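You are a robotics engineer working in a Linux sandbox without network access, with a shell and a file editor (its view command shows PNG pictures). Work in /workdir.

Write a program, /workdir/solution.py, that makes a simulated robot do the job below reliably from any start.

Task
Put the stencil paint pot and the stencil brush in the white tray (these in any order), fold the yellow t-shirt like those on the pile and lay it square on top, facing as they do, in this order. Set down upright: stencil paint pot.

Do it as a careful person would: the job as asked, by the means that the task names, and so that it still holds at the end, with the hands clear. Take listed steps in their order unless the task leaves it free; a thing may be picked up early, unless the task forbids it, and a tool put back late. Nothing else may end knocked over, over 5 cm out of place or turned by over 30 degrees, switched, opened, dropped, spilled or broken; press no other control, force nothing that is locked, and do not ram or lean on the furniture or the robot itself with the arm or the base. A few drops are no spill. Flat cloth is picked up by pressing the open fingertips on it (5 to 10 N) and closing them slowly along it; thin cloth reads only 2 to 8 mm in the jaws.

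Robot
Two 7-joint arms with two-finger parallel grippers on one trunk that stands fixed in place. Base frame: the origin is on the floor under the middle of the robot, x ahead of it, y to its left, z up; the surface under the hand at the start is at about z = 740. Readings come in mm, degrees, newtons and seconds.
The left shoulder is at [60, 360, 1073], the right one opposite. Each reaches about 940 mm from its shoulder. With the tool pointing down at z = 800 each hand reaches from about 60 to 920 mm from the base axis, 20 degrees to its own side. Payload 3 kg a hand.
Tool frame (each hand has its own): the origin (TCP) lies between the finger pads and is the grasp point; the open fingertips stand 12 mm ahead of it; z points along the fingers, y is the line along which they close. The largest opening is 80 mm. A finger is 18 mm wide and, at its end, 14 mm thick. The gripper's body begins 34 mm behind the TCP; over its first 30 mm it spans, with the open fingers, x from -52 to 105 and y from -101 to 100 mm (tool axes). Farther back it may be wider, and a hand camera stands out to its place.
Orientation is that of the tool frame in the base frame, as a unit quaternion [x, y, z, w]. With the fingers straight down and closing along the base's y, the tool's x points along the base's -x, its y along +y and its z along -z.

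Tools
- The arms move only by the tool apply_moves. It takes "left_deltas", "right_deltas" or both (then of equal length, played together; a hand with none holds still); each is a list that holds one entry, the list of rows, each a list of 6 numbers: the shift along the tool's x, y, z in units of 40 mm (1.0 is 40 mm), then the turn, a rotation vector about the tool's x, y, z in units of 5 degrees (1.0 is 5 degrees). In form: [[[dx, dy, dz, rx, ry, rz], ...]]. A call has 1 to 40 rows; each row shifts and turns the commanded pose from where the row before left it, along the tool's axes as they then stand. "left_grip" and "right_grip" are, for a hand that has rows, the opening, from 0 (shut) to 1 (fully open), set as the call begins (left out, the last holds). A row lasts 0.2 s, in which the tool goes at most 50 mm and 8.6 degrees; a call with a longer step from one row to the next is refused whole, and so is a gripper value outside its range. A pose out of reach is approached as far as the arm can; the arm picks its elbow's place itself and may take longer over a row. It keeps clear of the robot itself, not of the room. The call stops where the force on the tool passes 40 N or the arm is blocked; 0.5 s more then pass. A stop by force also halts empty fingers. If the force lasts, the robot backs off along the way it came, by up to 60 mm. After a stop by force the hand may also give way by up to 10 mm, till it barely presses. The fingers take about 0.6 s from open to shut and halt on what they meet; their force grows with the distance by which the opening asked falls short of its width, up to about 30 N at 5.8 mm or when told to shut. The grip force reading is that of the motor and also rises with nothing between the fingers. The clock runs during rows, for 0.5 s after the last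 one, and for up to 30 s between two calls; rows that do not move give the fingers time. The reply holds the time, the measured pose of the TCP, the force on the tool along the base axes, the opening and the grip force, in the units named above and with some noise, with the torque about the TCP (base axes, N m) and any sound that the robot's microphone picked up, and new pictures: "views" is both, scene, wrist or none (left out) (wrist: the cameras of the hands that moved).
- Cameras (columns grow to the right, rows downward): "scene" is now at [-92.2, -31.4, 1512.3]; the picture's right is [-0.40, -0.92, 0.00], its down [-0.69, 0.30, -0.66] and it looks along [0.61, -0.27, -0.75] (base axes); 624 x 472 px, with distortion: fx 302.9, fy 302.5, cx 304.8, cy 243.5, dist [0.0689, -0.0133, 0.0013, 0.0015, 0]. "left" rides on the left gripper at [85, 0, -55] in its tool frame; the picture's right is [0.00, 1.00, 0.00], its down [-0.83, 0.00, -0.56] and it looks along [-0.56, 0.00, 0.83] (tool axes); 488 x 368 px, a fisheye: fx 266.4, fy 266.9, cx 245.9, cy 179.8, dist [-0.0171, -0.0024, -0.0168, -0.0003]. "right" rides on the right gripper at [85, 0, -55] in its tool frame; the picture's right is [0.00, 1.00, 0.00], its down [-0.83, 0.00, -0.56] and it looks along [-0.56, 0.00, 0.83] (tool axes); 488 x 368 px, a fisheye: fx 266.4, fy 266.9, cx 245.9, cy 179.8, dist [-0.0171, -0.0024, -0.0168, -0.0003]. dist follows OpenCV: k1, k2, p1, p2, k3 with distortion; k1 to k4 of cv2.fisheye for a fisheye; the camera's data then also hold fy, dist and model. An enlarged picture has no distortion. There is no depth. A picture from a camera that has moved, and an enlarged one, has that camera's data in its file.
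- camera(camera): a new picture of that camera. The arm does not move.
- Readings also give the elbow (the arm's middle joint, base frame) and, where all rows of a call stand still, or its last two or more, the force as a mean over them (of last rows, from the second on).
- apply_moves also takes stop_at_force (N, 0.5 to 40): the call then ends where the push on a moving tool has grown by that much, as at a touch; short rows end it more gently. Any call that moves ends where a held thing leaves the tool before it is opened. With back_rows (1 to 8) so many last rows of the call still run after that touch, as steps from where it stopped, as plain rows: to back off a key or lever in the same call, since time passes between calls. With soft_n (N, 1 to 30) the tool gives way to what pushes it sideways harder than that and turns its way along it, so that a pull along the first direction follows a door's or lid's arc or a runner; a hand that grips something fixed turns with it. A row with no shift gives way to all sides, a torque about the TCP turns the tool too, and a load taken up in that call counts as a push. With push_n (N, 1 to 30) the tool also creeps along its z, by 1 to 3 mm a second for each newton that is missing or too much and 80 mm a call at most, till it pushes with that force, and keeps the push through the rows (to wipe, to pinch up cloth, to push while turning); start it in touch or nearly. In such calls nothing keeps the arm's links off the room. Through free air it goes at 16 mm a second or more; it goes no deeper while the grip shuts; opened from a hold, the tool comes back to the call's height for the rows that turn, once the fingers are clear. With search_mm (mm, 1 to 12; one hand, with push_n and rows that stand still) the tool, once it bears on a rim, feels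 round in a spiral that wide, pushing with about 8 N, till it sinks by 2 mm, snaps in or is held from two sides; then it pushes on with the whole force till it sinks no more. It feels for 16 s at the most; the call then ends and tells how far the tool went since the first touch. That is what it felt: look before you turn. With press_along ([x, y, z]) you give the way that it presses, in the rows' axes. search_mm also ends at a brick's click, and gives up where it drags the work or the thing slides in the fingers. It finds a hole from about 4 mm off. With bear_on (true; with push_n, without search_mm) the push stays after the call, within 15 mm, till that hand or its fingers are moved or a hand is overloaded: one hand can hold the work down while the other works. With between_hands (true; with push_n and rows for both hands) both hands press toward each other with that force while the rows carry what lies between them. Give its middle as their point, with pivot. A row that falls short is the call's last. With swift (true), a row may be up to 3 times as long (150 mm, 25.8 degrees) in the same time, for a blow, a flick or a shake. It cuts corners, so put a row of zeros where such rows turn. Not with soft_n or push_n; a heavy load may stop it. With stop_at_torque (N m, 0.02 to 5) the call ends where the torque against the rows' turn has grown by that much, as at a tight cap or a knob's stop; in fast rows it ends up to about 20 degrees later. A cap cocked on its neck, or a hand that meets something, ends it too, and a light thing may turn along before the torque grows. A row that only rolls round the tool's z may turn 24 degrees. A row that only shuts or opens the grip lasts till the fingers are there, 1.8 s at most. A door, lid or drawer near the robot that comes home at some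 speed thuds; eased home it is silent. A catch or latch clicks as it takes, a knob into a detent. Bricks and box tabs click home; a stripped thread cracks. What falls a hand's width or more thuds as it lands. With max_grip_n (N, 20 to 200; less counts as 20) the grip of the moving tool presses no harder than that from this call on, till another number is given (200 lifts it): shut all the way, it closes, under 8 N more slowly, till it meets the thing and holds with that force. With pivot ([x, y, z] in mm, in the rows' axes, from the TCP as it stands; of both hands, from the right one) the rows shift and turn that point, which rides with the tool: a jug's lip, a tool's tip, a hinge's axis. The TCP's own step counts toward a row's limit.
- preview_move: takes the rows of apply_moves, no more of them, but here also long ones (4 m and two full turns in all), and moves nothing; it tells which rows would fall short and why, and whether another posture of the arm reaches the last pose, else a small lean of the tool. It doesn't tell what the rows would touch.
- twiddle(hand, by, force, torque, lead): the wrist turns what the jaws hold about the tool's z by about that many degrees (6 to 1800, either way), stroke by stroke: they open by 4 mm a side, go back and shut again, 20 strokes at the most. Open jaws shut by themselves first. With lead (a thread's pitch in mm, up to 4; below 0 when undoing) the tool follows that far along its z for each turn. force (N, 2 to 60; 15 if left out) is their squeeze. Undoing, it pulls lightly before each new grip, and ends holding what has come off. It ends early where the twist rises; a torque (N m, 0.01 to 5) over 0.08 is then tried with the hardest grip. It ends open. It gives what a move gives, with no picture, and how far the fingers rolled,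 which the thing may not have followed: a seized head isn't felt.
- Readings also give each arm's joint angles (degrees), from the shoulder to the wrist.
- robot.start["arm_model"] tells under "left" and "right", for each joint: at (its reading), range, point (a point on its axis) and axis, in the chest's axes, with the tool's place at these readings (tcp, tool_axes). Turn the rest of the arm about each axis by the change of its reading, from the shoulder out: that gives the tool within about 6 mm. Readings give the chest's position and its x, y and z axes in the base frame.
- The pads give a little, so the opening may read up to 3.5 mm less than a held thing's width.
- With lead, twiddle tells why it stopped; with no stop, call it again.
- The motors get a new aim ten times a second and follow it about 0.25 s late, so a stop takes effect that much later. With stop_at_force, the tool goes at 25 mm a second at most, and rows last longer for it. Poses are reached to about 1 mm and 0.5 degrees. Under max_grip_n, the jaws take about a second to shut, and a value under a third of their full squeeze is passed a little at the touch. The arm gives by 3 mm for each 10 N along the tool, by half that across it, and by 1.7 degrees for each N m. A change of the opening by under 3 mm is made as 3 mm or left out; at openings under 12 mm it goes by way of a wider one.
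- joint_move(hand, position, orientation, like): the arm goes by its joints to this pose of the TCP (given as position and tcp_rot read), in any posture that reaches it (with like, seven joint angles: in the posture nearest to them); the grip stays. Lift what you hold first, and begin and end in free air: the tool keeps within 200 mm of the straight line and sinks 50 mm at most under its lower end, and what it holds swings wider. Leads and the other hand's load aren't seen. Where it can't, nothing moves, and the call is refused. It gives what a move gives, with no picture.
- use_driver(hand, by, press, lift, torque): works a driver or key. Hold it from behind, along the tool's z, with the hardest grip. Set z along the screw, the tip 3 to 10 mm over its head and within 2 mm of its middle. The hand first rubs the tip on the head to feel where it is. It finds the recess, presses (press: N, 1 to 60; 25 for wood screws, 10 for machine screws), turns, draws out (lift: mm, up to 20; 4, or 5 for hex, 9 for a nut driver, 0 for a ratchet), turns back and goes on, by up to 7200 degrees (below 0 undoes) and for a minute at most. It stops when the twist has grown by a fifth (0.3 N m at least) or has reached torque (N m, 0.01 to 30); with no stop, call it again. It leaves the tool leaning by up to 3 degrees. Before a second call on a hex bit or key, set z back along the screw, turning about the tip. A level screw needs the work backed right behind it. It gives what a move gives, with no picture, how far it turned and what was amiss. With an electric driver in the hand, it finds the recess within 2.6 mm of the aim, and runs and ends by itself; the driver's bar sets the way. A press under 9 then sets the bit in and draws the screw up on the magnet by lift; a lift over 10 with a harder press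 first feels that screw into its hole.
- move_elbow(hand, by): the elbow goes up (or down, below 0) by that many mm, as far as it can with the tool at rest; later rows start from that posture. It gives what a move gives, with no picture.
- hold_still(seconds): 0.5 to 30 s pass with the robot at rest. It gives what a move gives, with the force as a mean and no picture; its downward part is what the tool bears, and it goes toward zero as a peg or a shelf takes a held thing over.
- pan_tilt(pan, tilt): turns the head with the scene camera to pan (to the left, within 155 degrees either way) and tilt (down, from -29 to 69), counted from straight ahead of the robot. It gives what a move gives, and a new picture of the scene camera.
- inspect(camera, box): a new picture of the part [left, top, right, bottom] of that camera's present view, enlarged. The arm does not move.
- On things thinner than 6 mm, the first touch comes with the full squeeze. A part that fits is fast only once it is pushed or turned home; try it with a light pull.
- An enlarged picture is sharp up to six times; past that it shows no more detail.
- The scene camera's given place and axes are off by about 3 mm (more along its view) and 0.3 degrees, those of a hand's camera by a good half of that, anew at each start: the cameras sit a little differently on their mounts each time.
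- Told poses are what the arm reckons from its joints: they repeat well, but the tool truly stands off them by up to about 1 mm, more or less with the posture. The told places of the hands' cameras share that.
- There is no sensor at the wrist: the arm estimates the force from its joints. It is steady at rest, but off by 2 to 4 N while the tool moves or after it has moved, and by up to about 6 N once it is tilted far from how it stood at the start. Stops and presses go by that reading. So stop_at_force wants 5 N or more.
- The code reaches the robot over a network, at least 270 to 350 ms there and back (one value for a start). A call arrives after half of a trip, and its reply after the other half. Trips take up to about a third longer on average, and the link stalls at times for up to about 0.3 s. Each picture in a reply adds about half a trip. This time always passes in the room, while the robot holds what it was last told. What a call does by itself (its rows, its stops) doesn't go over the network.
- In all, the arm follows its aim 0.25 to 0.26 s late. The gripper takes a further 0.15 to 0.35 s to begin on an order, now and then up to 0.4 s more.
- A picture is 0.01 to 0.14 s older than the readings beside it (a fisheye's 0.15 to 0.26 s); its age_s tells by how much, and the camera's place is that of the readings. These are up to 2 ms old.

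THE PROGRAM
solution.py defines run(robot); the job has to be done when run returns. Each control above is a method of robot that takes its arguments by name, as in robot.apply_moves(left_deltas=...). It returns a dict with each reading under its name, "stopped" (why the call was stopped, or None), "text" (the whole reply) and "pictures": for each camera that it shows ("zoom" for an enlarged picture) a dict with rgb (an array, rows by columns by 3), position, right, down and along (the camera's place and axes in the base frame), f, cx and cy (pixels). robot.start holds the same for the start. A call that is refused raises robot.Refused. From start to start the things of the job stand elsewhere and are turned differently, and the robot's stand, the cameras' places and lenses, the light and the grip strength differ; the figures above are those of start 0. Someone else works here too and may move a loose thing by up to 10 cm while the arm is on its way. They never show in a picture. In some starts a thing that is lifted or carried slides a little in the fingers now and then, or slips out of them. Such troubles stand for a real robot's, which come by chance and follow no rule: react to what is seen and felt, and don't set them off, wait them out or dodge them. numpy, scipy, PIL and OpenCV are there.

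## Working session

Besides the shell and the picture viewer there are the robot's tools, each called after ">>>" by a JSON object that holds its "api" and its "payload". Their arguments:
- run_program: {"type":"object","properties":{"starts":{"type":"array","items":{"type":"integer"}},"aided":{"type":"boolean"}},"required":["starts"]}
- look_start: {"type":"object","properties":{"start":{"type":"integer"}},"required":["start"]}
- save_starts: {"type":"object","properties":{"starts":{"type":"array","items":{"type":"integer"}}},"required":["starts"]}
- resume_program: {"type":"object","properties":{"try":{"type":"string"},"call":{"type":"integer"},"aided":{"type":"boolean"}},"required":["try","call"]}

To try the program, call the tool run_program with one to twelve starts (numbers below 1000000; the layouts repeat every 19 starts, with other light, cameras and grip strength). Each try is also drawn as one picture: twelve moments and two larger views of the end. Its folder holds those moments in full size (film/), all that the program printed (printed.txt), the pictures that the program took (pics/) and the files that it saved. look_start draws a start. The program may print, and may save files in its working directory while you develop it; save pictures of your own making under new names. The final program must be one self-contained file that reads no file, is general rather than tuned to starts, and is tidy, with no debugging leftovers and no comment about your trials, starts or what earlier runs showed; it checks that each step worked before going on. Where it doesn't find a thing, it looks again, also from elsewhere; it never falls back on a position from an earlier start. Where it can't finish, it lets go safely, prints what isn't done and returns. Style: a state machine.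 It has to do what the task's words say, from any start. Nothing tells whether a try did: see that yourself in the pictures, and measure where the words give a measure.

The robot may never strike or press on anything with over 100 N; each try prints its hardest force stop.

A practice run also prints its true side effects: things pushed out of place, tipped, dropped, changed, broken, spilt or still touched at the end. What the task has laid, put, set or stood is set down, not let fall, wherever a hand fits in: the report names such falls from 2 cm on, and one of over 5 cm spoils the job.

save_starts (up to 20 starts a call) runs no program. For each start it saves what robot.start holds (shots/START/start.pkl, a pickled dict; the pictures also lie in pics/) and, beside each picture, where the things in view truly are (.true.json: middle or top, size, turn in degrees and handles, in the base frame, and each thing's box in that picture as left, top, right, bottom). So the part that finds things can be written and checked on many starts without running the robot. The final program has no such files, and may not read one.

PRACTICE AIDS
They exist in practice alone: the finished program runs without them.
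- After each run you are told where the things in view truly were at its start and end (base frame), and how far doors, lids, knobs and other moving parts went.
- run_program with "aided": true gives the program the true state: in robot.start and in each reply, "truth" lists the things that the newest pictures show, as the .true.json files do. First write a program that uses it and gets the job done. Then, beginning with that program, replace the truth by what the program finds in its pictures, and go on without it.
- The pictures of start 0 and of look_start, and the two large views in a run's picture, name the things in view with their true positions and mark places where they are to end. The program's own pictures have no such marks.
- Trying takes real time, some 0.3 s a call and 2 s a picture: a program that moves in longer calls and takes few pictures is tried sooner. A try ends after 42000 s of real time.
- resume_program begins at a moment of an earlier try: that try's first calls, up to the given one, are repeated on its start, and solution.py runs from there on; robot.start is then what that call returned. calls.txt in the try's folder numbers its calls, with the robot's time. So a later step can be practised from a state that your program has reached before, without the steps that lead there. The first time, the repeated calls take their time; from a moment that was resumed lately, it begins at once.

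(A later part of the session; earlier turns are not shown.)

```bash
cd /workdir && cat dev/p3_find.py dev/p4_fold.py
```

```text
# ---------------------------------------------------------------- finding the rigid things

LEFT_HALF = (Frame((0, 0), 0), (260, 980), (-320, 560))


def around(xy, reach):
    return Frame(xy, 0), (-reach, reach), (-reach, reach)


def first_found(results):
    return next((result for result in results if result is not None), None)


class Shape:
    """A rigid thing in one attitude: convex parts in its own frame, each in its colour or not."""

    def __init__(self, colour, parts, upright=True):
        self.colour, self.parts, self.upright = colour, parts, upright
        self.middle = np.concatenate([points for points, _ in parts[2:] or parts]).mean(0)

    def mask(self, view, frame, floor):
        """Where its colour would show in a picture."""
        parts = [(np.c_[frame.place(p[:, :2]), p[:, 2] + floor], coloured) for p, coloured in self.parts]
        mask = np.zeros(view.clear.shape, 'u1')
        for points, coloured in sorted(parts, key=lambda part: -length(part[0].mean(0) - view.position)):
            pixels = np.stack(view.project(points), -1)
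            if pixels.min() > -999:
                cv2.fillConvexPoly(mask, cv2.convexHull((16 * pixels).astype('i4')), int(coloured), shift=4)
        return mask

    def fit(self, view, starts, floor):
        """The frame in which it matches best, the match in pixels, and the match per pixel."""
        gain = 1.3 * view.masks[self.colour] - 0.3 * view.masks['seen'] - 0.7 * view.masks['table']

        def mismatch(x):
            mask = self.mask(view, Frame(x[:2], x[2]), floor)
            return -cv2.mean(gain, mask)[0] * cv2.countNonZero(mask)

        x = min((np.r_[frame.origin, frame.angle] for frame in starts), key=mismatch)
        for stride in (8, 3):
            options = dict(initial_simplex=np.r_[[x], x + stride * np.eye(3)], xatol=0.3, fatol=99)
            x = optimize.minimize(mismatch, x, method='Nelder-Mead', options=options).x
        frame = Frame(x[:2], x[2])
        return frame, -mismatch(x), cv2.mean(gain, self.mask(view, frame, floor))[0]


class Item:
    """A round thing to put in the tray, given by its radius at some heights and where it has its colour."""

    def __init__(self, name, colour, profile, plain_part, hold, must_stand):
        self.name, self.hold, self.must_stand = name, hold, must_stand
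        self.length, self.radius = profile[-1][0], max(r for _, r in profile)
        circle = heading(np.arange(0, 360, 20)).T
        rings = [at_height(r * circle, h) for h, r in profile]
        parts = [(np.r_[a, b], i != plain_part) for i, (a, b) in enumerate(zip(rings, rings[1:]))]
        self.standing = Shape(colour, parts)
        self.lying = Shape(colour, [(p[:, ::-1] + (-self.length / 2, 0, self.radius), c) for p, c in parts], False)


BRUSH = Item('stencil brush', 'wood', [(0, 13.5), (22, 12.5), (38, 11), (54, 9.5), (72, 12.5), (84, 6)],
             plain_part=1, hold=68, must_stand=False)
POT = Item('stencil paint pot', 'red', [(0, 20), (8, 20.5), (27, 20.5), (52, 21)], plain_part=1, hold=42, must_stand=True)
TRAY_SHAPE = Shape('white', [(np.concatenate([at_height(along_outline(rounded(TRAY))[0], z) for z in (0, 40)]), True)])


class Found:
    """Where an item stands or lies; lying, the frame's u runs from its foot to its top."""

    def __init__(self, item, upright, frame, floor):
        self.item, self.upright, self.frame, self.floor = item, upright, frame, floor
        self.top = floor + (item.length if upright else 2 * item.radius)
        self.hold = floor + (item.hold if upright else max(item.radius + 2, 19))
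        self.extent = [0.0] if upright else np.linspace(-1, 1, 5) * (item.length / 2 - 0.7 * item.radius)

    def obstacles(self):
        """Rows of x, y, radius and top that cover it."""
        return np.array([[*self.frame(u, 0), self.item.radius, self.top] for u in self.extent])

    def as_wanted(self, tray):
        return box_distance(tray, TRAY, self.frame.origin) < -12 and (self.upright or not self.item.must_stand)


def find_item(view, item, tray, region):
    """The item at whichever patch of its colour it matches best, standing or lying; or None."""
    level = TABLE + item.length / 2
    plane = Map([view], *region, level, cell=3.0)
    patches, count = ndimage.label(plane[item.standing.colour] > 0.5)
    sizes = np.bincount(patches.ravel())[1:] * plane.cell ** 2
    fits = []
    for patch in [i + 1 for i in np.argsort(-sizes) if 150 < sizes[i] < 9000][:4]:
        ray = np.r_[plane.xy[patches == patch].mean(0), level] - view.position
        for shape, angles in ((item.standing, [0]), (item.lying, range(0, 360, 20))):
            xy = (view.position + ray * (TABLE + shape.middle[2] - view.position[2]) / ray[2])[:2]
            floor = TRAY_FLOOR if box_distance(tray, TRAY, xy) < 0 else TABLE
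            starts = [Frame(xy + (dx, dy), angle).moved(-shape.middle[0], 0) for angle in angles
                      for dx, dy in ((0, 0), (7, 0), (-7, 0), (0, 7), (0, -7))]
            frame, match, quality = shape.fit(view, starts, floor)
            if quality > 0.3:
                fits.append((match * (1.1 if shape.upright else 1), Found(item, shape.upright, frame, floor)))
    return max(fits, key=lambda fit: fit[0])[1] if fits else None


def find_tray(view, region):
    plane = Map([view], *region, TRAY_RIM - 10, cell=5.0)
    rough, _ = plane.best_place(plane['white'] - plane['table'], rectangle(TRAY), range(-90, 90, 10), margin=4)
    fits = [TRAY_SHAPE.fit(view, [rough.moved(0, 0, turn)], TABLE) for turn in (0, 90)]
    frame, _, quality = max(fits, key=lambda fit: fit[1])
    return frame if quality > 0.3 else None


def find_table_edge(view):
    """How far ahead the table begins."""
    plane = Map([view], Frame((0, 0), 0), (100, 450), (-200, 330), TABLE, cell=5.0)
    table = plane['table'] > 0.5
    return np.median(plane.u[table.argmax(0), 0][table.any(0)]) if table.any() else None


# ---------------------------------------------------------------- finding the shirts

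ROOM = (Frame((0, 0), 0), (200, 1150), (-1100, 500))
PILE_EDGE_Z = PILE_TOP - 20
PRINT_ON_PILE = (-66.0, -3.0)    # the flower, from the middle of a folded shirt
PRINT_ON_SHIRT = (264.0, 0.0)    # the flower, from the hem of the flat shirt


def folded(along, across):
    """Outline of a folded shirt about its middle, with the collar at +u."""
    a, b = along / 2, across / 2
    half = [(-a, b - 14), (14 - a, b), (a - 24, b), (a, 54), (a - 12, 0)]
    return half + mirrored(half[:-1])


def one_side_folded(at_hem, at_shoulder):
    """Outline of the shirt on its face, with the side at -v folded in."""
    return SHIRT_HALF + [(448, -54), (435, -72), (428, -at_shoulder), (0, -at_hem)]


def both_sides_folded(at_hem, at_shoulder, along):
    top = [(u + along - SHIRT_LENGTH, v) for u, v in [(428, at_shoulder / 2)] + SHIRT_HALF[-3:]]
    return [(0, at_hem / 2)] + top + mirrored(top[:-1]) + [(0, -at_hem / 2)]


def middle_of(views, colour, frame, half_size, z):
    """The middle and the area of a colour within a square."""
    plane = Map(views, frame, (-half_size, half_size), (-half_size, half_size), z, cell=2.0)
    share = plane[colour]
    return (share[..., None] * plane.xy).sum((0, 1)) / (share.sum() + 1e-9), share.sum() * plane.cell ** 2


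def find_shirt(views):
    """The frame of the shirt, if it lies flat."""
    plane = Map(views, *ROOM, TABLE + 2, cell=6.0)
    rough, _ = plane.best_place(plane['cloth'] - plane['table'], SHIRT, range(-180, 180, 6))
    fit = Fit(views, 'cloth', TABLE + 2, rough, lambda: SHIRT)
    return fit.frame if fit.agreement > 0.6 else None


def lies_as(plane, outline):
    """Whether cloth and table show on the right sides of an outline in the plane's frame."""
    contour = np.array(outline, 'f4')
    depth = np.vectorize(lambda u, v: cv2.pointPolygonTest(contour, (u, v), True))(plane.u, plane.v)
    wrong = plane['table'][depth > 8].sum() + plane['yellow'][depth < -8].sum()
    return wrong * plane.cell ** 2 < 700


def find_folded(views, expected):
    """The fit of the folded shirt on the table, near where it is expected; or None."""
    plane = Map(views, *around(expected.origin, 260), TABLE + 14)
    angles = expected.angle + np.arange(-60, 61, 4)
    rough, _ = plane.best_place(plane['cloth'] - plane['table'], folded(*FOLDED), angles, margin=2)
    fit = Fit(views, 'cloth', TABLE + 14, rough, folded, FOLDED, reaches=(25, 12, 12))
    return fit if fit.agreement > 0.55 else None


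def spot_pile(views):
    """The rough place of the pile, in views from which the loose shirt is left out."""
    plane = Map(views, *ROOM, PILE_EDGE_Z, cell=8.0)
    frame, score = plane.best_place(plane['cloth'] - plane['table'], rectangle(FOLDED), range(-90, 90, 10), margin=2)
    return frame if score > 0.3 else None


def measure_pile(views, rough):
    """The frame of the pile's top shirt, with u toward its collar; the print lies at the other end."""
    flower, area = middle_of(views, 'red', rough, 170, PILE_TOP)
    if area < 2000:
        return None
    plane = Map(views, Frame(flower, 0), (-260, 260), (-260, 260), PILE_EDGE_Z)
    gain = plane['cloth'] - plane['table']
    frames = [Frame(flower, angle).moved(*np.negative(PRINT_ON_PILE)) for angle in range(-180, 180, 6)]
    frame = max(frames, key=lambda f: gain[box_distance(f, FOLDED, plane.xy) < 0].sum())
    fit = Fit(views, 'cloth', PILE_EDGE_Z, frame, lambda: folded(*FOLDED), reaches=(25, 12, 12))
    return fit.frame if fit.agreement > 0.55 else None


# ---------------------------------------------------------------- planning for the tray

CARRY_HEIGHT = 55.0              # of an item's foot over the table: clear of the tray's rim


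def tray_walls(tray):
    return np.array([[x, y, 4.0, TRAY_RIM] for x, y in along_outline(tray.place(rectangle(np.subtract(TRAY, 8))))[0]])


def room_for(part, size, bottom, xy, obstacles):
    """How far a box, placed at each xy, stays from the obstacles that reach up to its bottom."""
    obstacles = obstacles[obstacles[:, 3] > bottom - 2]
    distances = box_distance(part, size, obstacles[:, :2] - np.asarray(xy)[..., None, :]) - obstacles[:, 2]
    return distances.min(-1, initial=99.0)


def hand_room(xy, z, yaw, opening, obstacles):
    """How far the open fingers and the body of a hand that points down stay from the obstacles."""
    hand = Frame((0, 0), yaw)
    parts = [(hand.moved(0, side * (opening / 2 + 8)), (18, 16), z - 12) for side in (1, -1)]
    parts.append((hand.moved(-26, 0), (157, 202), z + 34))
    return np.min([room_for(*part, xy, obstacles) for part in parts], 0)


def plan_grip(arms, found, obstacles):
    """The yaw and the opening to take an item with, and the room that leaves."""
    xy, width = found.frame.origin, 2 * found.item.radius
    easiest = arms.easiest_yaw('left', xy)
    if found.upright:
        yaws = easiest + np.arange(-120, 121, 15)
    else:
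        yaws = [easiest + wrap(found.frame.angle + 180 - easiest, 360 if found.item.must_stand else 180)]
    plans = [(hand_room(xy, found.hold, yaw, width + spare, obstacles), yaw, width + spare)
             for yaw in yaws for spare in (34, 22, 12)]
    room, yaw, opening = max(plans, key=lambda p: min(p[0], 8) + 0.1 * p[2] - 0.01 * abs(p[1] - easiest))
    return yaw, opening, room


def plan_spot(arms, held, tray, others):
    """Where in the tray to set an item, and the hand's yaw: with room to let go, and for the next item."""
    spots = tray(*np.meshgrid(np.arange(-48, 49, 4), np.arange(-36, 37, 4))).reshape(-1, 2)
    obstacles = np.r_[tray_walls(tray), others]
    z = held.hold - held.floor + TRAY_FLOOR
    easiest = arms.easiest_yaw('left', tray.origin)
    is_first = not (box_distance(tray, TRAY, others[:, :2]) < 0).any()
    liking = 0.1 * (spots - tray.origin) @ heading(80) * is_first - 0.3 * np.maximum(arms.radius('left', spots) - 785, 0)
    plans = []
    for yaw in easiest + np.arange(-135, 136, 15):
        body = room_for(Frame((0, 0), yaw), (2 * held.extent[-1], 0), TRAY_FLOOR, spots, obstacles) - held.item.radius
        room = np.minimum(body, hand_room(spots, z, yaw, 2 * held.item.radius + 12, obstacles))
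        merit = np.minimum(room, 12) + liking - 0.01 * abs(yaw - easiest)
        plans.append((merit.max(), spots[merit.argmax()], yaw))
    return max(plans, key=lambda plan: plan[0])[1:]


def plan_way(arms, start, spot, radius, obstacles):
    """A point to carry an item by, so that it passes clear of what stands taller than it is carried."""
    points = np.r_[[(start + spot) / 2], spot + 110 * heading(np.arange(0, 360, 15)).T]
    shares = np.linspace(0, 1, 25)[:, None, None]
    path = np.r_[start + shares * (points - start), points + shares * (spot - points)]
    room = room_for(Frame((0, 0), 0), (0, 0), TABLE + CARRY_HEIGHT - 15, path, obstacles) - radius
    detour = length(points - start) + length(spot - points) + 5 * np.maximum(arms.radius('left', points) - 800, 0)
    return points[np.argmax(np.minimum(room, 30).sum(0) - 0.05 * detour + 10 * np.minimum(room.min(0), 10))]


# ---------------------------------------------------------------- planning the folds

CLOTH_Z = TABLE + 16             # TCP height with the fingertips just over flat cloth
LIFT_LINE = 95.0                 # the first fold runs this far from the shirt's middle line
HEM_HOLD, SHOULDER_HOLD = 18.0, 403.0
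LAID_LINE = -62.0                # where the hands end, across the shirt, when it lies on its face
SIDE_HOLDS = {'left': (16.0, 156.0), 'right': (318.0, 230.0)}
HEM_SPREAD = 70.0                # the hands hold the hem this far to each side
HEM_DRAG = 118.0                 # lifting the hem draws the shirt this far toward the hands
NEAREST, FARTHEST = 410.0, 782.0  # from its shoulder, a hand with the fingers straight down


def reach_margin(arms, hand, xy):
    r = arms.radius(hand, xy)
    return np.minimum(r - NEAREST, FARTHEST - r)


def plan_slide(arms, shirt, pile, tray, table_edge):
    """Where to press on the shirt and how far to draw it, so that both hands reach their holds."""
    edge = along_outline(shirt.place(SHIRT), spacing=20)[0]
    holds = {'left': shirt(HEM_HOLD, LIFT_LINE), 'right': shirt(SHOULDER_HOLD, LIFT_LINE)}
    if min(reach_margin(arms, h, holds[h]) for h in HANDS) > -5:
        return None
    plans = []
    for slant in range(-20, 31, 5):
        way = -heading(shirt.angle - slant)
        press = shirt(25, 215 * np.tan(np.radians(slant)))      # in line with the shirt's middle
        for distance in range(20, 300, 10):
            swept = edge + np.linspace(20, distance, 8)[:, None, None] * way
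            room = min(box_distance(pile, FOLDED, swept).min(), box_distance(tray, TRAY, swept).min(),
                       swept[..., 0].min() - table_edge + 25)
            reach = min(reach_margin(arms, h, holds[h] + distance * way) for h in HANDS)
            merit = 2 * min(reach, 10) + min(room, 25) - 0.1 * distance - 0.2 * abs(slant)
            plans.append((merit, press, distance * way))
    return max(plans, key=lambda plan: plan[0])[1:]


def plan_lay(arms, pile, tray, obstacles, table_edge):
    """The frame to lay the shirt in, from which every later hold is in reach and clear."""
    holds = [('left', HEM_HOLD, LAID_LINE), ('right', SHOULDER_HOLD, LAID_LINE),
             ('left', *SIDE_HOLDS['left']), ('right', *SIDE_HOLDS['right']), ('right', 325, -30),
             ('left', 10, HEM_SPREAD), ('right', 10, -HEM_SPREAD), ('right', 225 - HEM_DRAG, 0),
             ('left', 410 - HEM_DRAG, HEM_SPREAD), ('right', 410 - HEM_DRAG, -HEM_SPREAD)]
    cloth = along_outline(one_side_folded(95, 95), spacing=30)[0]
    origins = np.stack(np.meshgrid(np.arange(250, 620, 10), np.arange(-250, 320, 10)), -1).reshape(-1, 2)
    plans = []
    for angle in range(-90, -25, 5):
        axes = Frame((0, 0), angle)
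        edge = origins[:, None] + axes.place(cloth)
        margins = [reach_margin(arms, h, origins + axes(u, v)) for h, u, v in holds]
        margins += [box_distance(pile, FOLDED, edge).min(1) - 30, box_distance(tray, TRAY, edge).min(1) - 25,
                    edge[..., 0].min(1) - table_edge - 20]
        margins += [hand_room(origins + axes(*SIDE_HOLDS[h]), CLOTH_Z, angle + turn, 42, obstacles) - 8
                    for h, turn in (('left', 0), ('right', 180))]
        merit = np.minimum(np.min(margins, 0), 20) - 0.1 * abs(angle + 55)
        plans.append((merit.max(), Frame(origins[merit.argmax()], angle)))
    return max(plans, key=lambda plan: plan[0])[1]



# ---------------------------------------------------------------- planning the way onto the pile

EDGE_INSET = 12.0                # the hand holds the folded shirt this far inside its lower edge
ROLL = 215.0                     # turned over, that edge has come this far beyond the collar
TOW_LEAD = 165.0                 # the hand runs this far ahead of where the drawn shirt bears on the table
TOW_REACH = 878.0
# The hand's way and heading in the pile's frame: in over its far left corner, then square along it.
ONTO_PILE = [(147, 70, -97), (138, 20, -101), (122, -25, -109), (95, -45, -121), (65, -45, -140),
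             (30, -27, -160), (-30, -4, -176), (-70, 0, -180), (-96, 0, -180)]


def plan_tow(arms, shirt, along, pile, tray, table_edge):
    """The frame from which to turn the folded shirt over, and the hand's frames from there to the pile.

    The shirt trails the hand like a cart, so its own way is an arc that ends square to the pile's left side.
    """
    def reachable(xy, limit=TOW_REACH):
        return xy - arms.outward('right', xy) * max(0, arms.radius('right', xy) - limit)

    last = reachable(pile(165, 285), TOW_REACH - 18)
    last = Frame(last, bearing(reachable(pile(150, 120)) - last))
    plans = []
    for radius in (200, 300, 450):
        for turn in range(-30, 95, 5):
            side = radius if turn >= 0 else -radius
            arc = [last.moved(0, -side, t).moved(0, side) for t in np.linspace(turn, 0, 2 + abs(turn) * radius // 1000)]
            hand = [frame.moved(TOW_LEAD, 0) for frame in arc]
            for straight in (0, 60, 120):
                start = hand[0].moved(-straight - ROLL - along / 2 - 8, 0)
                swept = np.r_[along_outline(start.moved(130, 0).place(rectangle((along + 260, 190))), spacing=30)[0],
                              [frame(0, 100) for frame in hand]]
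                margin = min(0, box_distance(tray, TRAY, swept).min() - 25, swept[:, 0].min() - table_edge,
                             reach_margin(arms, 'right', start(vec(0, -along / 2), 0)).min(),
                             TOW_REACH + 2 - max(arms.radius('right', frame.origin) for frame in hand))
                effort = 0.03 * length(start.origin - shirt.origin) + 0.1 * abs(start.angle - shirt.angle)
                plans.append((3 * margin - effort - 60 * abs(turn) / radius, start, hand))
    _, start, hand = max(plans, key=lambda plan: plan[0])
    return start, hand[1:] + [Frame(reachable(pile(u, v)), pile.angle + turn) for u, v, turn in ONTO_PILE]
```

```bash
cd /workdir && sed -n 1,270p dev/p5_job.py
```

```text
# ---------------------------------------------------------------- the job

# Head pan and the places of the left and the right hand, from which to look over the table.
LOOKOUTS = [(-12, (540, 210), (570, -480)), (5, (440, 330), (470, -640)), (-30, (620, 0), (640, -330))]
LEFT_PARKED = pose((520, 330), 1050, -85, (0, -20))
PINCH_PUSH, SLIDE_PUSH = 7.0, 6.0
MOST_SETBACKS, MOST_VISITS = 10, 8


class Job:
    """The state machine: each state is a method that does one step, checks it and returns the next state."""

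    def __init__(self, robot):
        self.arms = Arms(robot)
        self.to_do = ['put the stencil brush in the tray', 'put the stencil paint pot in the tray',
                      'fold the t-shirt', 'lay the t-shirt square on the pile']
        self.begin_again = self.look_around      # the state to take up after a setback
        self.holding = set()
        self.surveyed = None
        self.found, self.waiting = {}, [BRUSH, POT]

    def run(self):
        state, visits, setbacks = self.look_around, {}, 0
        while state:
            visits[state] = visits.get(state, 0) + 1
            try:
                if setbacks > MOST_SETBACKS or visits[state] > MOST_VISITS:
                    raise Trouble('too many attempts to ' + state.__name__.replace('_', ' '))
                state = state()
            except (Setback, self.arms.robot.Refused) as setback:
                print('Setback:', setback)
                self.let_go()
                state, setbacks = self.begin_again, setbacks + 1
            except Trouble as trouble:
                print('Stopping:', trouble)
                self.let_go()
                break
        print('Not done: ' + '; '.join(self.to_do) if self.to_do else 'Done.')

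    def let_go(self):
        """Lower whatever the hands hold until it rests, open them and lift them clear."""
        arms = self.arms
        try:
            holding = [h for h in self.holding if arms.gap(h) > 1]
            if holding:
                arms.move({h: raised(arms.pose(h), CLOTH_Z + 10 - arms.pose(h)[2]) for h in holding}, stop_at_force=7)
            for h in self.holding:
                arms.stay([h], grip=min(arms.gap(h) + 22, OPEN))
            self.holding = set()
            arms.move({h: raised(arms.pose(h), max(0, TABLE + 200 - arms.pose(h)[2])) for h in HANDS})
        except (Setback, arms.robot.Refused) as setback:
            print('Could not lift the hands clear:', setback)

    # -------- looking

    @staticmethod
    def views(reply, *cameras):
        return [View(reply['pictures'][camera], on_hand=camera != 'scene') for camera in cameras]

    def survey(self, pan, left, right):
        """The views of the left hand, the head and the right hand from a lookout."""
        arms = self.arms
        if not self.surveyed or self.surveyed[0] != (pan, arms.state['t']):
            if abs(arms.state['head pan, tilt'][0] - pan) > 2:
                arms.call('pan_tilt', pan=pan, tilt=48)
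            reply = arms.move(dict(left=pose(left, 1100), right=pose(right, 1100)), grip=45, views='both')
            self.surveyed = (pan, arms.state['t']), self.views(reply, 'left', 'scene', 'right')
        return self.surveyed[1]

    def search(self, name, find):
        """What a function finds in the views from the first lookout that shows it."""
        found = first_found(find(self.survey(*lookout)) for lookout in LOOKOUTS)
        if found is None:
            raise Trouble(name + ' was not found')
        return found

    def look_down(self, hand, xy, z, yaw=None, **options):
        """The view of a hand that stands over a place, a little short of it."""
        yaw = self.arms.easiest_yaw(hand, xy) if yaw is None else yaw
        above = pose(xy - 0.2 * (z - TABLE - 100) * heading(yaw), z, yaw)
        view, = self.views(self.arms.move({hand: above}, views='wrist', **options), hand)
        self.arms.untwist(hand)
        return view

    def without_print(self, view):
        return view.without(self.shirt.moved(*PRINT_ON_SHIRT).place(rectangle((130, 130))), TABLE + 6)

    def search_item(self, item):
        self.found[item] = self.search('the ' + item.name, lambda views: first_found(
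            find_item(self.without_print(view), item, self.tray, LEFT_HALF) for view in views[:2]))

    def look_at_pile(self, rough, shirt_outline):
        """The pile's frame as seen from above it, or None."""
        if rough is None:
            return None
        view = self.look_down('right', rough.origin, 1050, grip=OPEN)
        return measure_pile([view.without(shirt_outline, TABLE + 35)], rough)

    def search_pile(self, shirt_outline):
        return self.search('the pile', lambda views: self.look_at_pile(
            spot_pile([view.without(shirt_outline, TABLE + 35) for view in views]), shirt_outline))

    def look_around(self):
        self.shirt = self.search('the t-shirt', find_shirt)
        self.table_edge = self.search("the table's edge", lambda views: find_table_edge(views[1]))
        self.tray = self.search('the tray', lambda views: first_found(find_tray(view, LEFT_HALF) for view in views[:2]))
        for item in self.waiting:
            self.search_item(item)
        return self.pick_up

    # -------- the pot and the brush

    def others(self, item):
        return np.concatenate([found.obstacles() for other, found in self.found.items() if other is not item])

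    def look_for_item(self):
        item = self.waiting[0]
        self.search_item(item)
        return self.pick_up

    def home_in(self, item):
        """Bring the left hand close over an item, following it until two looks agree."""
        arms, found, z = self.arms, self.found[item], TABLE + 160
        for _ in range(8):
            yaw, opening, room = plan_grip(arms, found, np.r_[tray_walls(self.tray), self.others(item)])
            over = pose(found.frame.origin, z, yaw)
            rise = raised(arms.pose('left'), max(0, z - arms.pose('left')[2]))
            view, = self.views(arms.move(dict(left=rise), dict(left=over), grip=opening, views='wrist'), 'left')
            seen = find_item(self.without_print(view), item, self.tray, around(found.frame.origin, 160))
            if seen is None:
                raise Setback(f'the {item.name} is no longer where it was seen')
            self.found[item] = seen
            turn = 999 if seen.upright else 12
            if seen.upright != found.upright or not seen.frame.near(found.frame, 20, turn):
                z = TABLE + 160
            elif z < TABLE + 160 and seen.frame.near(found.frame, 5, turn):
                return pose(seen.frame.origin, seen.hold, yaw), room
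            else:
                z = seen.top + 35
            found = seen
        raise Setback(f'the {item.name} does not stay in place')

    def pick_up(self):
        arms, item = self.arms, self.waiting[0]
        self.begin_again = self.look_for_item
        grip, room = self.home_in(item)
        if room < 0 and self.found[item].as_wanted(self.tray):
            return self.check_tray
        arms.move(dict(left=raised(grip, self.found[item].top + 35 - grip[2])))
        if arms.move(dict(left=grip), stop_at_force=8)['stopped']:
            raise Setback(f'the fingers met something on their way down to the {item.name}')
        self.holding = {'left'}
        arms.stay(['left'], grip=0)
        if abs(arms.gap('left') - 2 * item.radius) > 10:
            raise Setback(f'the fingers missed the {item.name}')
        self.gripped = arms.pose('left')
        return self.stand_up if item.must_stand and not self.found[item].upright else self.put_in_tray

    def carry(self, *poses, **options):
        """Move the left hand with its item, which has to stay in the fingers."""
        reply = self.arms.move(*[dict(left=p) for p in poses], **options)
        if self.arms.gap('left') < self.waiting[0].radius or 'left the tool' in (reply['stopped'] or ''):
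            raise Setback(f'the {self.waiting[0].name} slipped from the fingers')
        return reply

    def set_down(self, lowest):
        """Lower the item until it touches, let go of it and lift the hand."""
        arms = self.arms
        self.carry(lowest, stop_at_force=6)
        if arms.pose('left')[2] > lowest[2] + 30:
            raise Setback(f'the {self.waiting[0].name} met something on its way down')
        arms.stay(['left'], grip=2 * self.waiting[0].radius + 12)
        self.holding = set()

    def stand_up(self):
        """Tip a lying pot most of the way up on a free piece of table; let go, it settles on its foot."""
        arms, item = self.arms, self.waiting[0]
        places = self.gripped[:2] + np.stack(np.meshgrid(*[np.arange(-200, 201, 20)] * 2), -1).reshape(-1, 2)
        yaw = bearing(arms.outward('left', self.gripped[:2])) - 90
        room = room_for(Frame((0, 0), yaw).moved(90, 0), (260, 210), TABLE, places,
                        np.r_[tray_walls(self.tray), self.others(item)])
        merit = np.minimum(room, 20) + np.minimum(reach_margin(arms, 'left', places) - 60, 0) \
            - 0.1 * length(places - self.gripped[:2]) - 0.5 * np.maximum(places[:, 1] - 300, 0)
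        place, lean = places[merit.argmax()], -62 * heading(yaw)
        self.carry(raised(self.gripped, 70), pose(place, self.gripped[2] + 70, yaw), pose(place, TABLE + 70, yaw, lean))
        self.set_down(pose(place, TABLE + 25, yaw, lean))
        p = arms.pose('left')
        arms.move(dict(left=p - np.r_[50 * tool_axes(p)[:, 2], 0, 0, 0]), dict(left=pose(place, TABLE + 180, yaw)), step=25)
        self.found[item] = Found(item, True, Frame(place, 0), TABLE)
        return self.pick_up

    def follow_tray(self, seen):
        """Take over a new measure of the tray; what stands in it has gone along."""
        old, self.tray = self.tray, Frame(seen.origin, self.tray.angle + wrap(seen.angle - self.tray.angle, 180))
        if not self.tray.near(old, 12, 8):
            for found in self.found.values():
                if found.floor == TRAY_FLOOR:
                    found.frame = self.tray.moved(*old.local(found.frame.origin), found.frame.angle - old.angle)

    def put_in_tray(self):
        arms, item = self.arms, self.waiting[0]
        held = self.found[item]
        z = self.gripped[2] - held.floor + TABLE + CARRY_HEIGHT
        lean = Frame((0, 0), self.gripped[3]).local(self.gripped[4:])       # kept, so that the item stays level
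        for _ in range(3):
            spot, yaw = plan_spot(arms, held, self.tray, self.others(item))
            start = arms.pose('left')
            by = plan_way(arms, start[:2], spot, item.radius, self.others(item))
            over = pose(spot, z, yaw, Frame((0, 0), yaw).place(lean))
            reply = self.carry(raised(start, z - start[2]), np.r_[by, z, (start[3:] + over[3:]) / 2], over,
                               step=35, views='wrist')
            seen = find_tray(*self.views(reply, 'left'), around(self.tray.origin, 240))
            if seen is None or seen.near(self.tray, 14, 8, period=90):
                break
            self.follow_tray(seen)
        self.set_down(raised(over, TRAY_FLOOR - 6 - TABLE - CARRY_HEIGHT))
        self.found[item] = Found(item, held.upright, Frame(spot, yaw), TRAY_FLOOR)
        return self.check_tray

    def check_tray(self):
        arms, item = self.arms, self.waiting[0]
        p = arms.pose('left')
        arms.move(dict(left=raised(p, TABLE + 150 - p[2])))
        view = self.without_print(self.look_down('left', self.tray.origin, TABLE + 200, grip=OPEN))
        self.follow_tray(find_tray(view, around(self.tray.origin, 200)) or self.tray)
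        seen = find_item(view, item, self.tray, around(self.tray.origin, 130))
        if seen is None or not seen.as_wanted(self.tray):
            raise Setback(f'the {item.name} is not in the tray as it should be')
        self.found[item] = seen
        self.waiting.pop(0)
        self.to_do.pop(0)
        return self.pick_up if self.waiting else self.prepare_fold

    # -------- handling cloth

    def pinch(self, hands, opening):
        """Press the open fingertips on the cloth and close them along it, again where they come up empty."""
        arms = self.arms
        self.holding = set(hands)
        for attempt in range(3):
            if attempt:
                arms.move({h: raised(arms.pose(h), 6) for h in hands}, grip=opening + 8 * attempt)
            arms.stay(hands, 4 if attempt else 3, push_n=PINCH_PUSH)
            arms.stay(hands, 4, grip=0, push_n=PINCH_PUSH)
            hands = [h for h in hands if arms.gap(h) < 1]
            if not hands:
                return
        raise Setback('the fingers caught no cloth')

    def draw(self, *waypoints, **options):
        """Move the hands with the cloth, which has to stay in the fingers."""
        while True:
            reply = self.arms.move(*waypoints, **options)
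            if min(self.arms.gap(h) for h in self.holding) < 1:
                raise Setback('the cloth slipped from the fingers')
            if not reply['stopped']:
                return reply
            passed = np.argmin([sum(length(self.arms.pose(h)[:3] - p[:3]) for h, p in w.items()) for w in waypoints])
            waypoints = waypoints[min(passed + 1, len(waypoints) - 1):]

    def release(self, opening):
        self.arms.stay(sorted(self.holding), grip=opening)
        self.holding = set()

    def slide(self, poses, opening):
        """Press the open right hand on the cloth and slide it through poses."""
        arms = self.arms
        arms.move(dict(right=raised(poses[0], 100)), dict(right=poses[0]), grip=opening)
```

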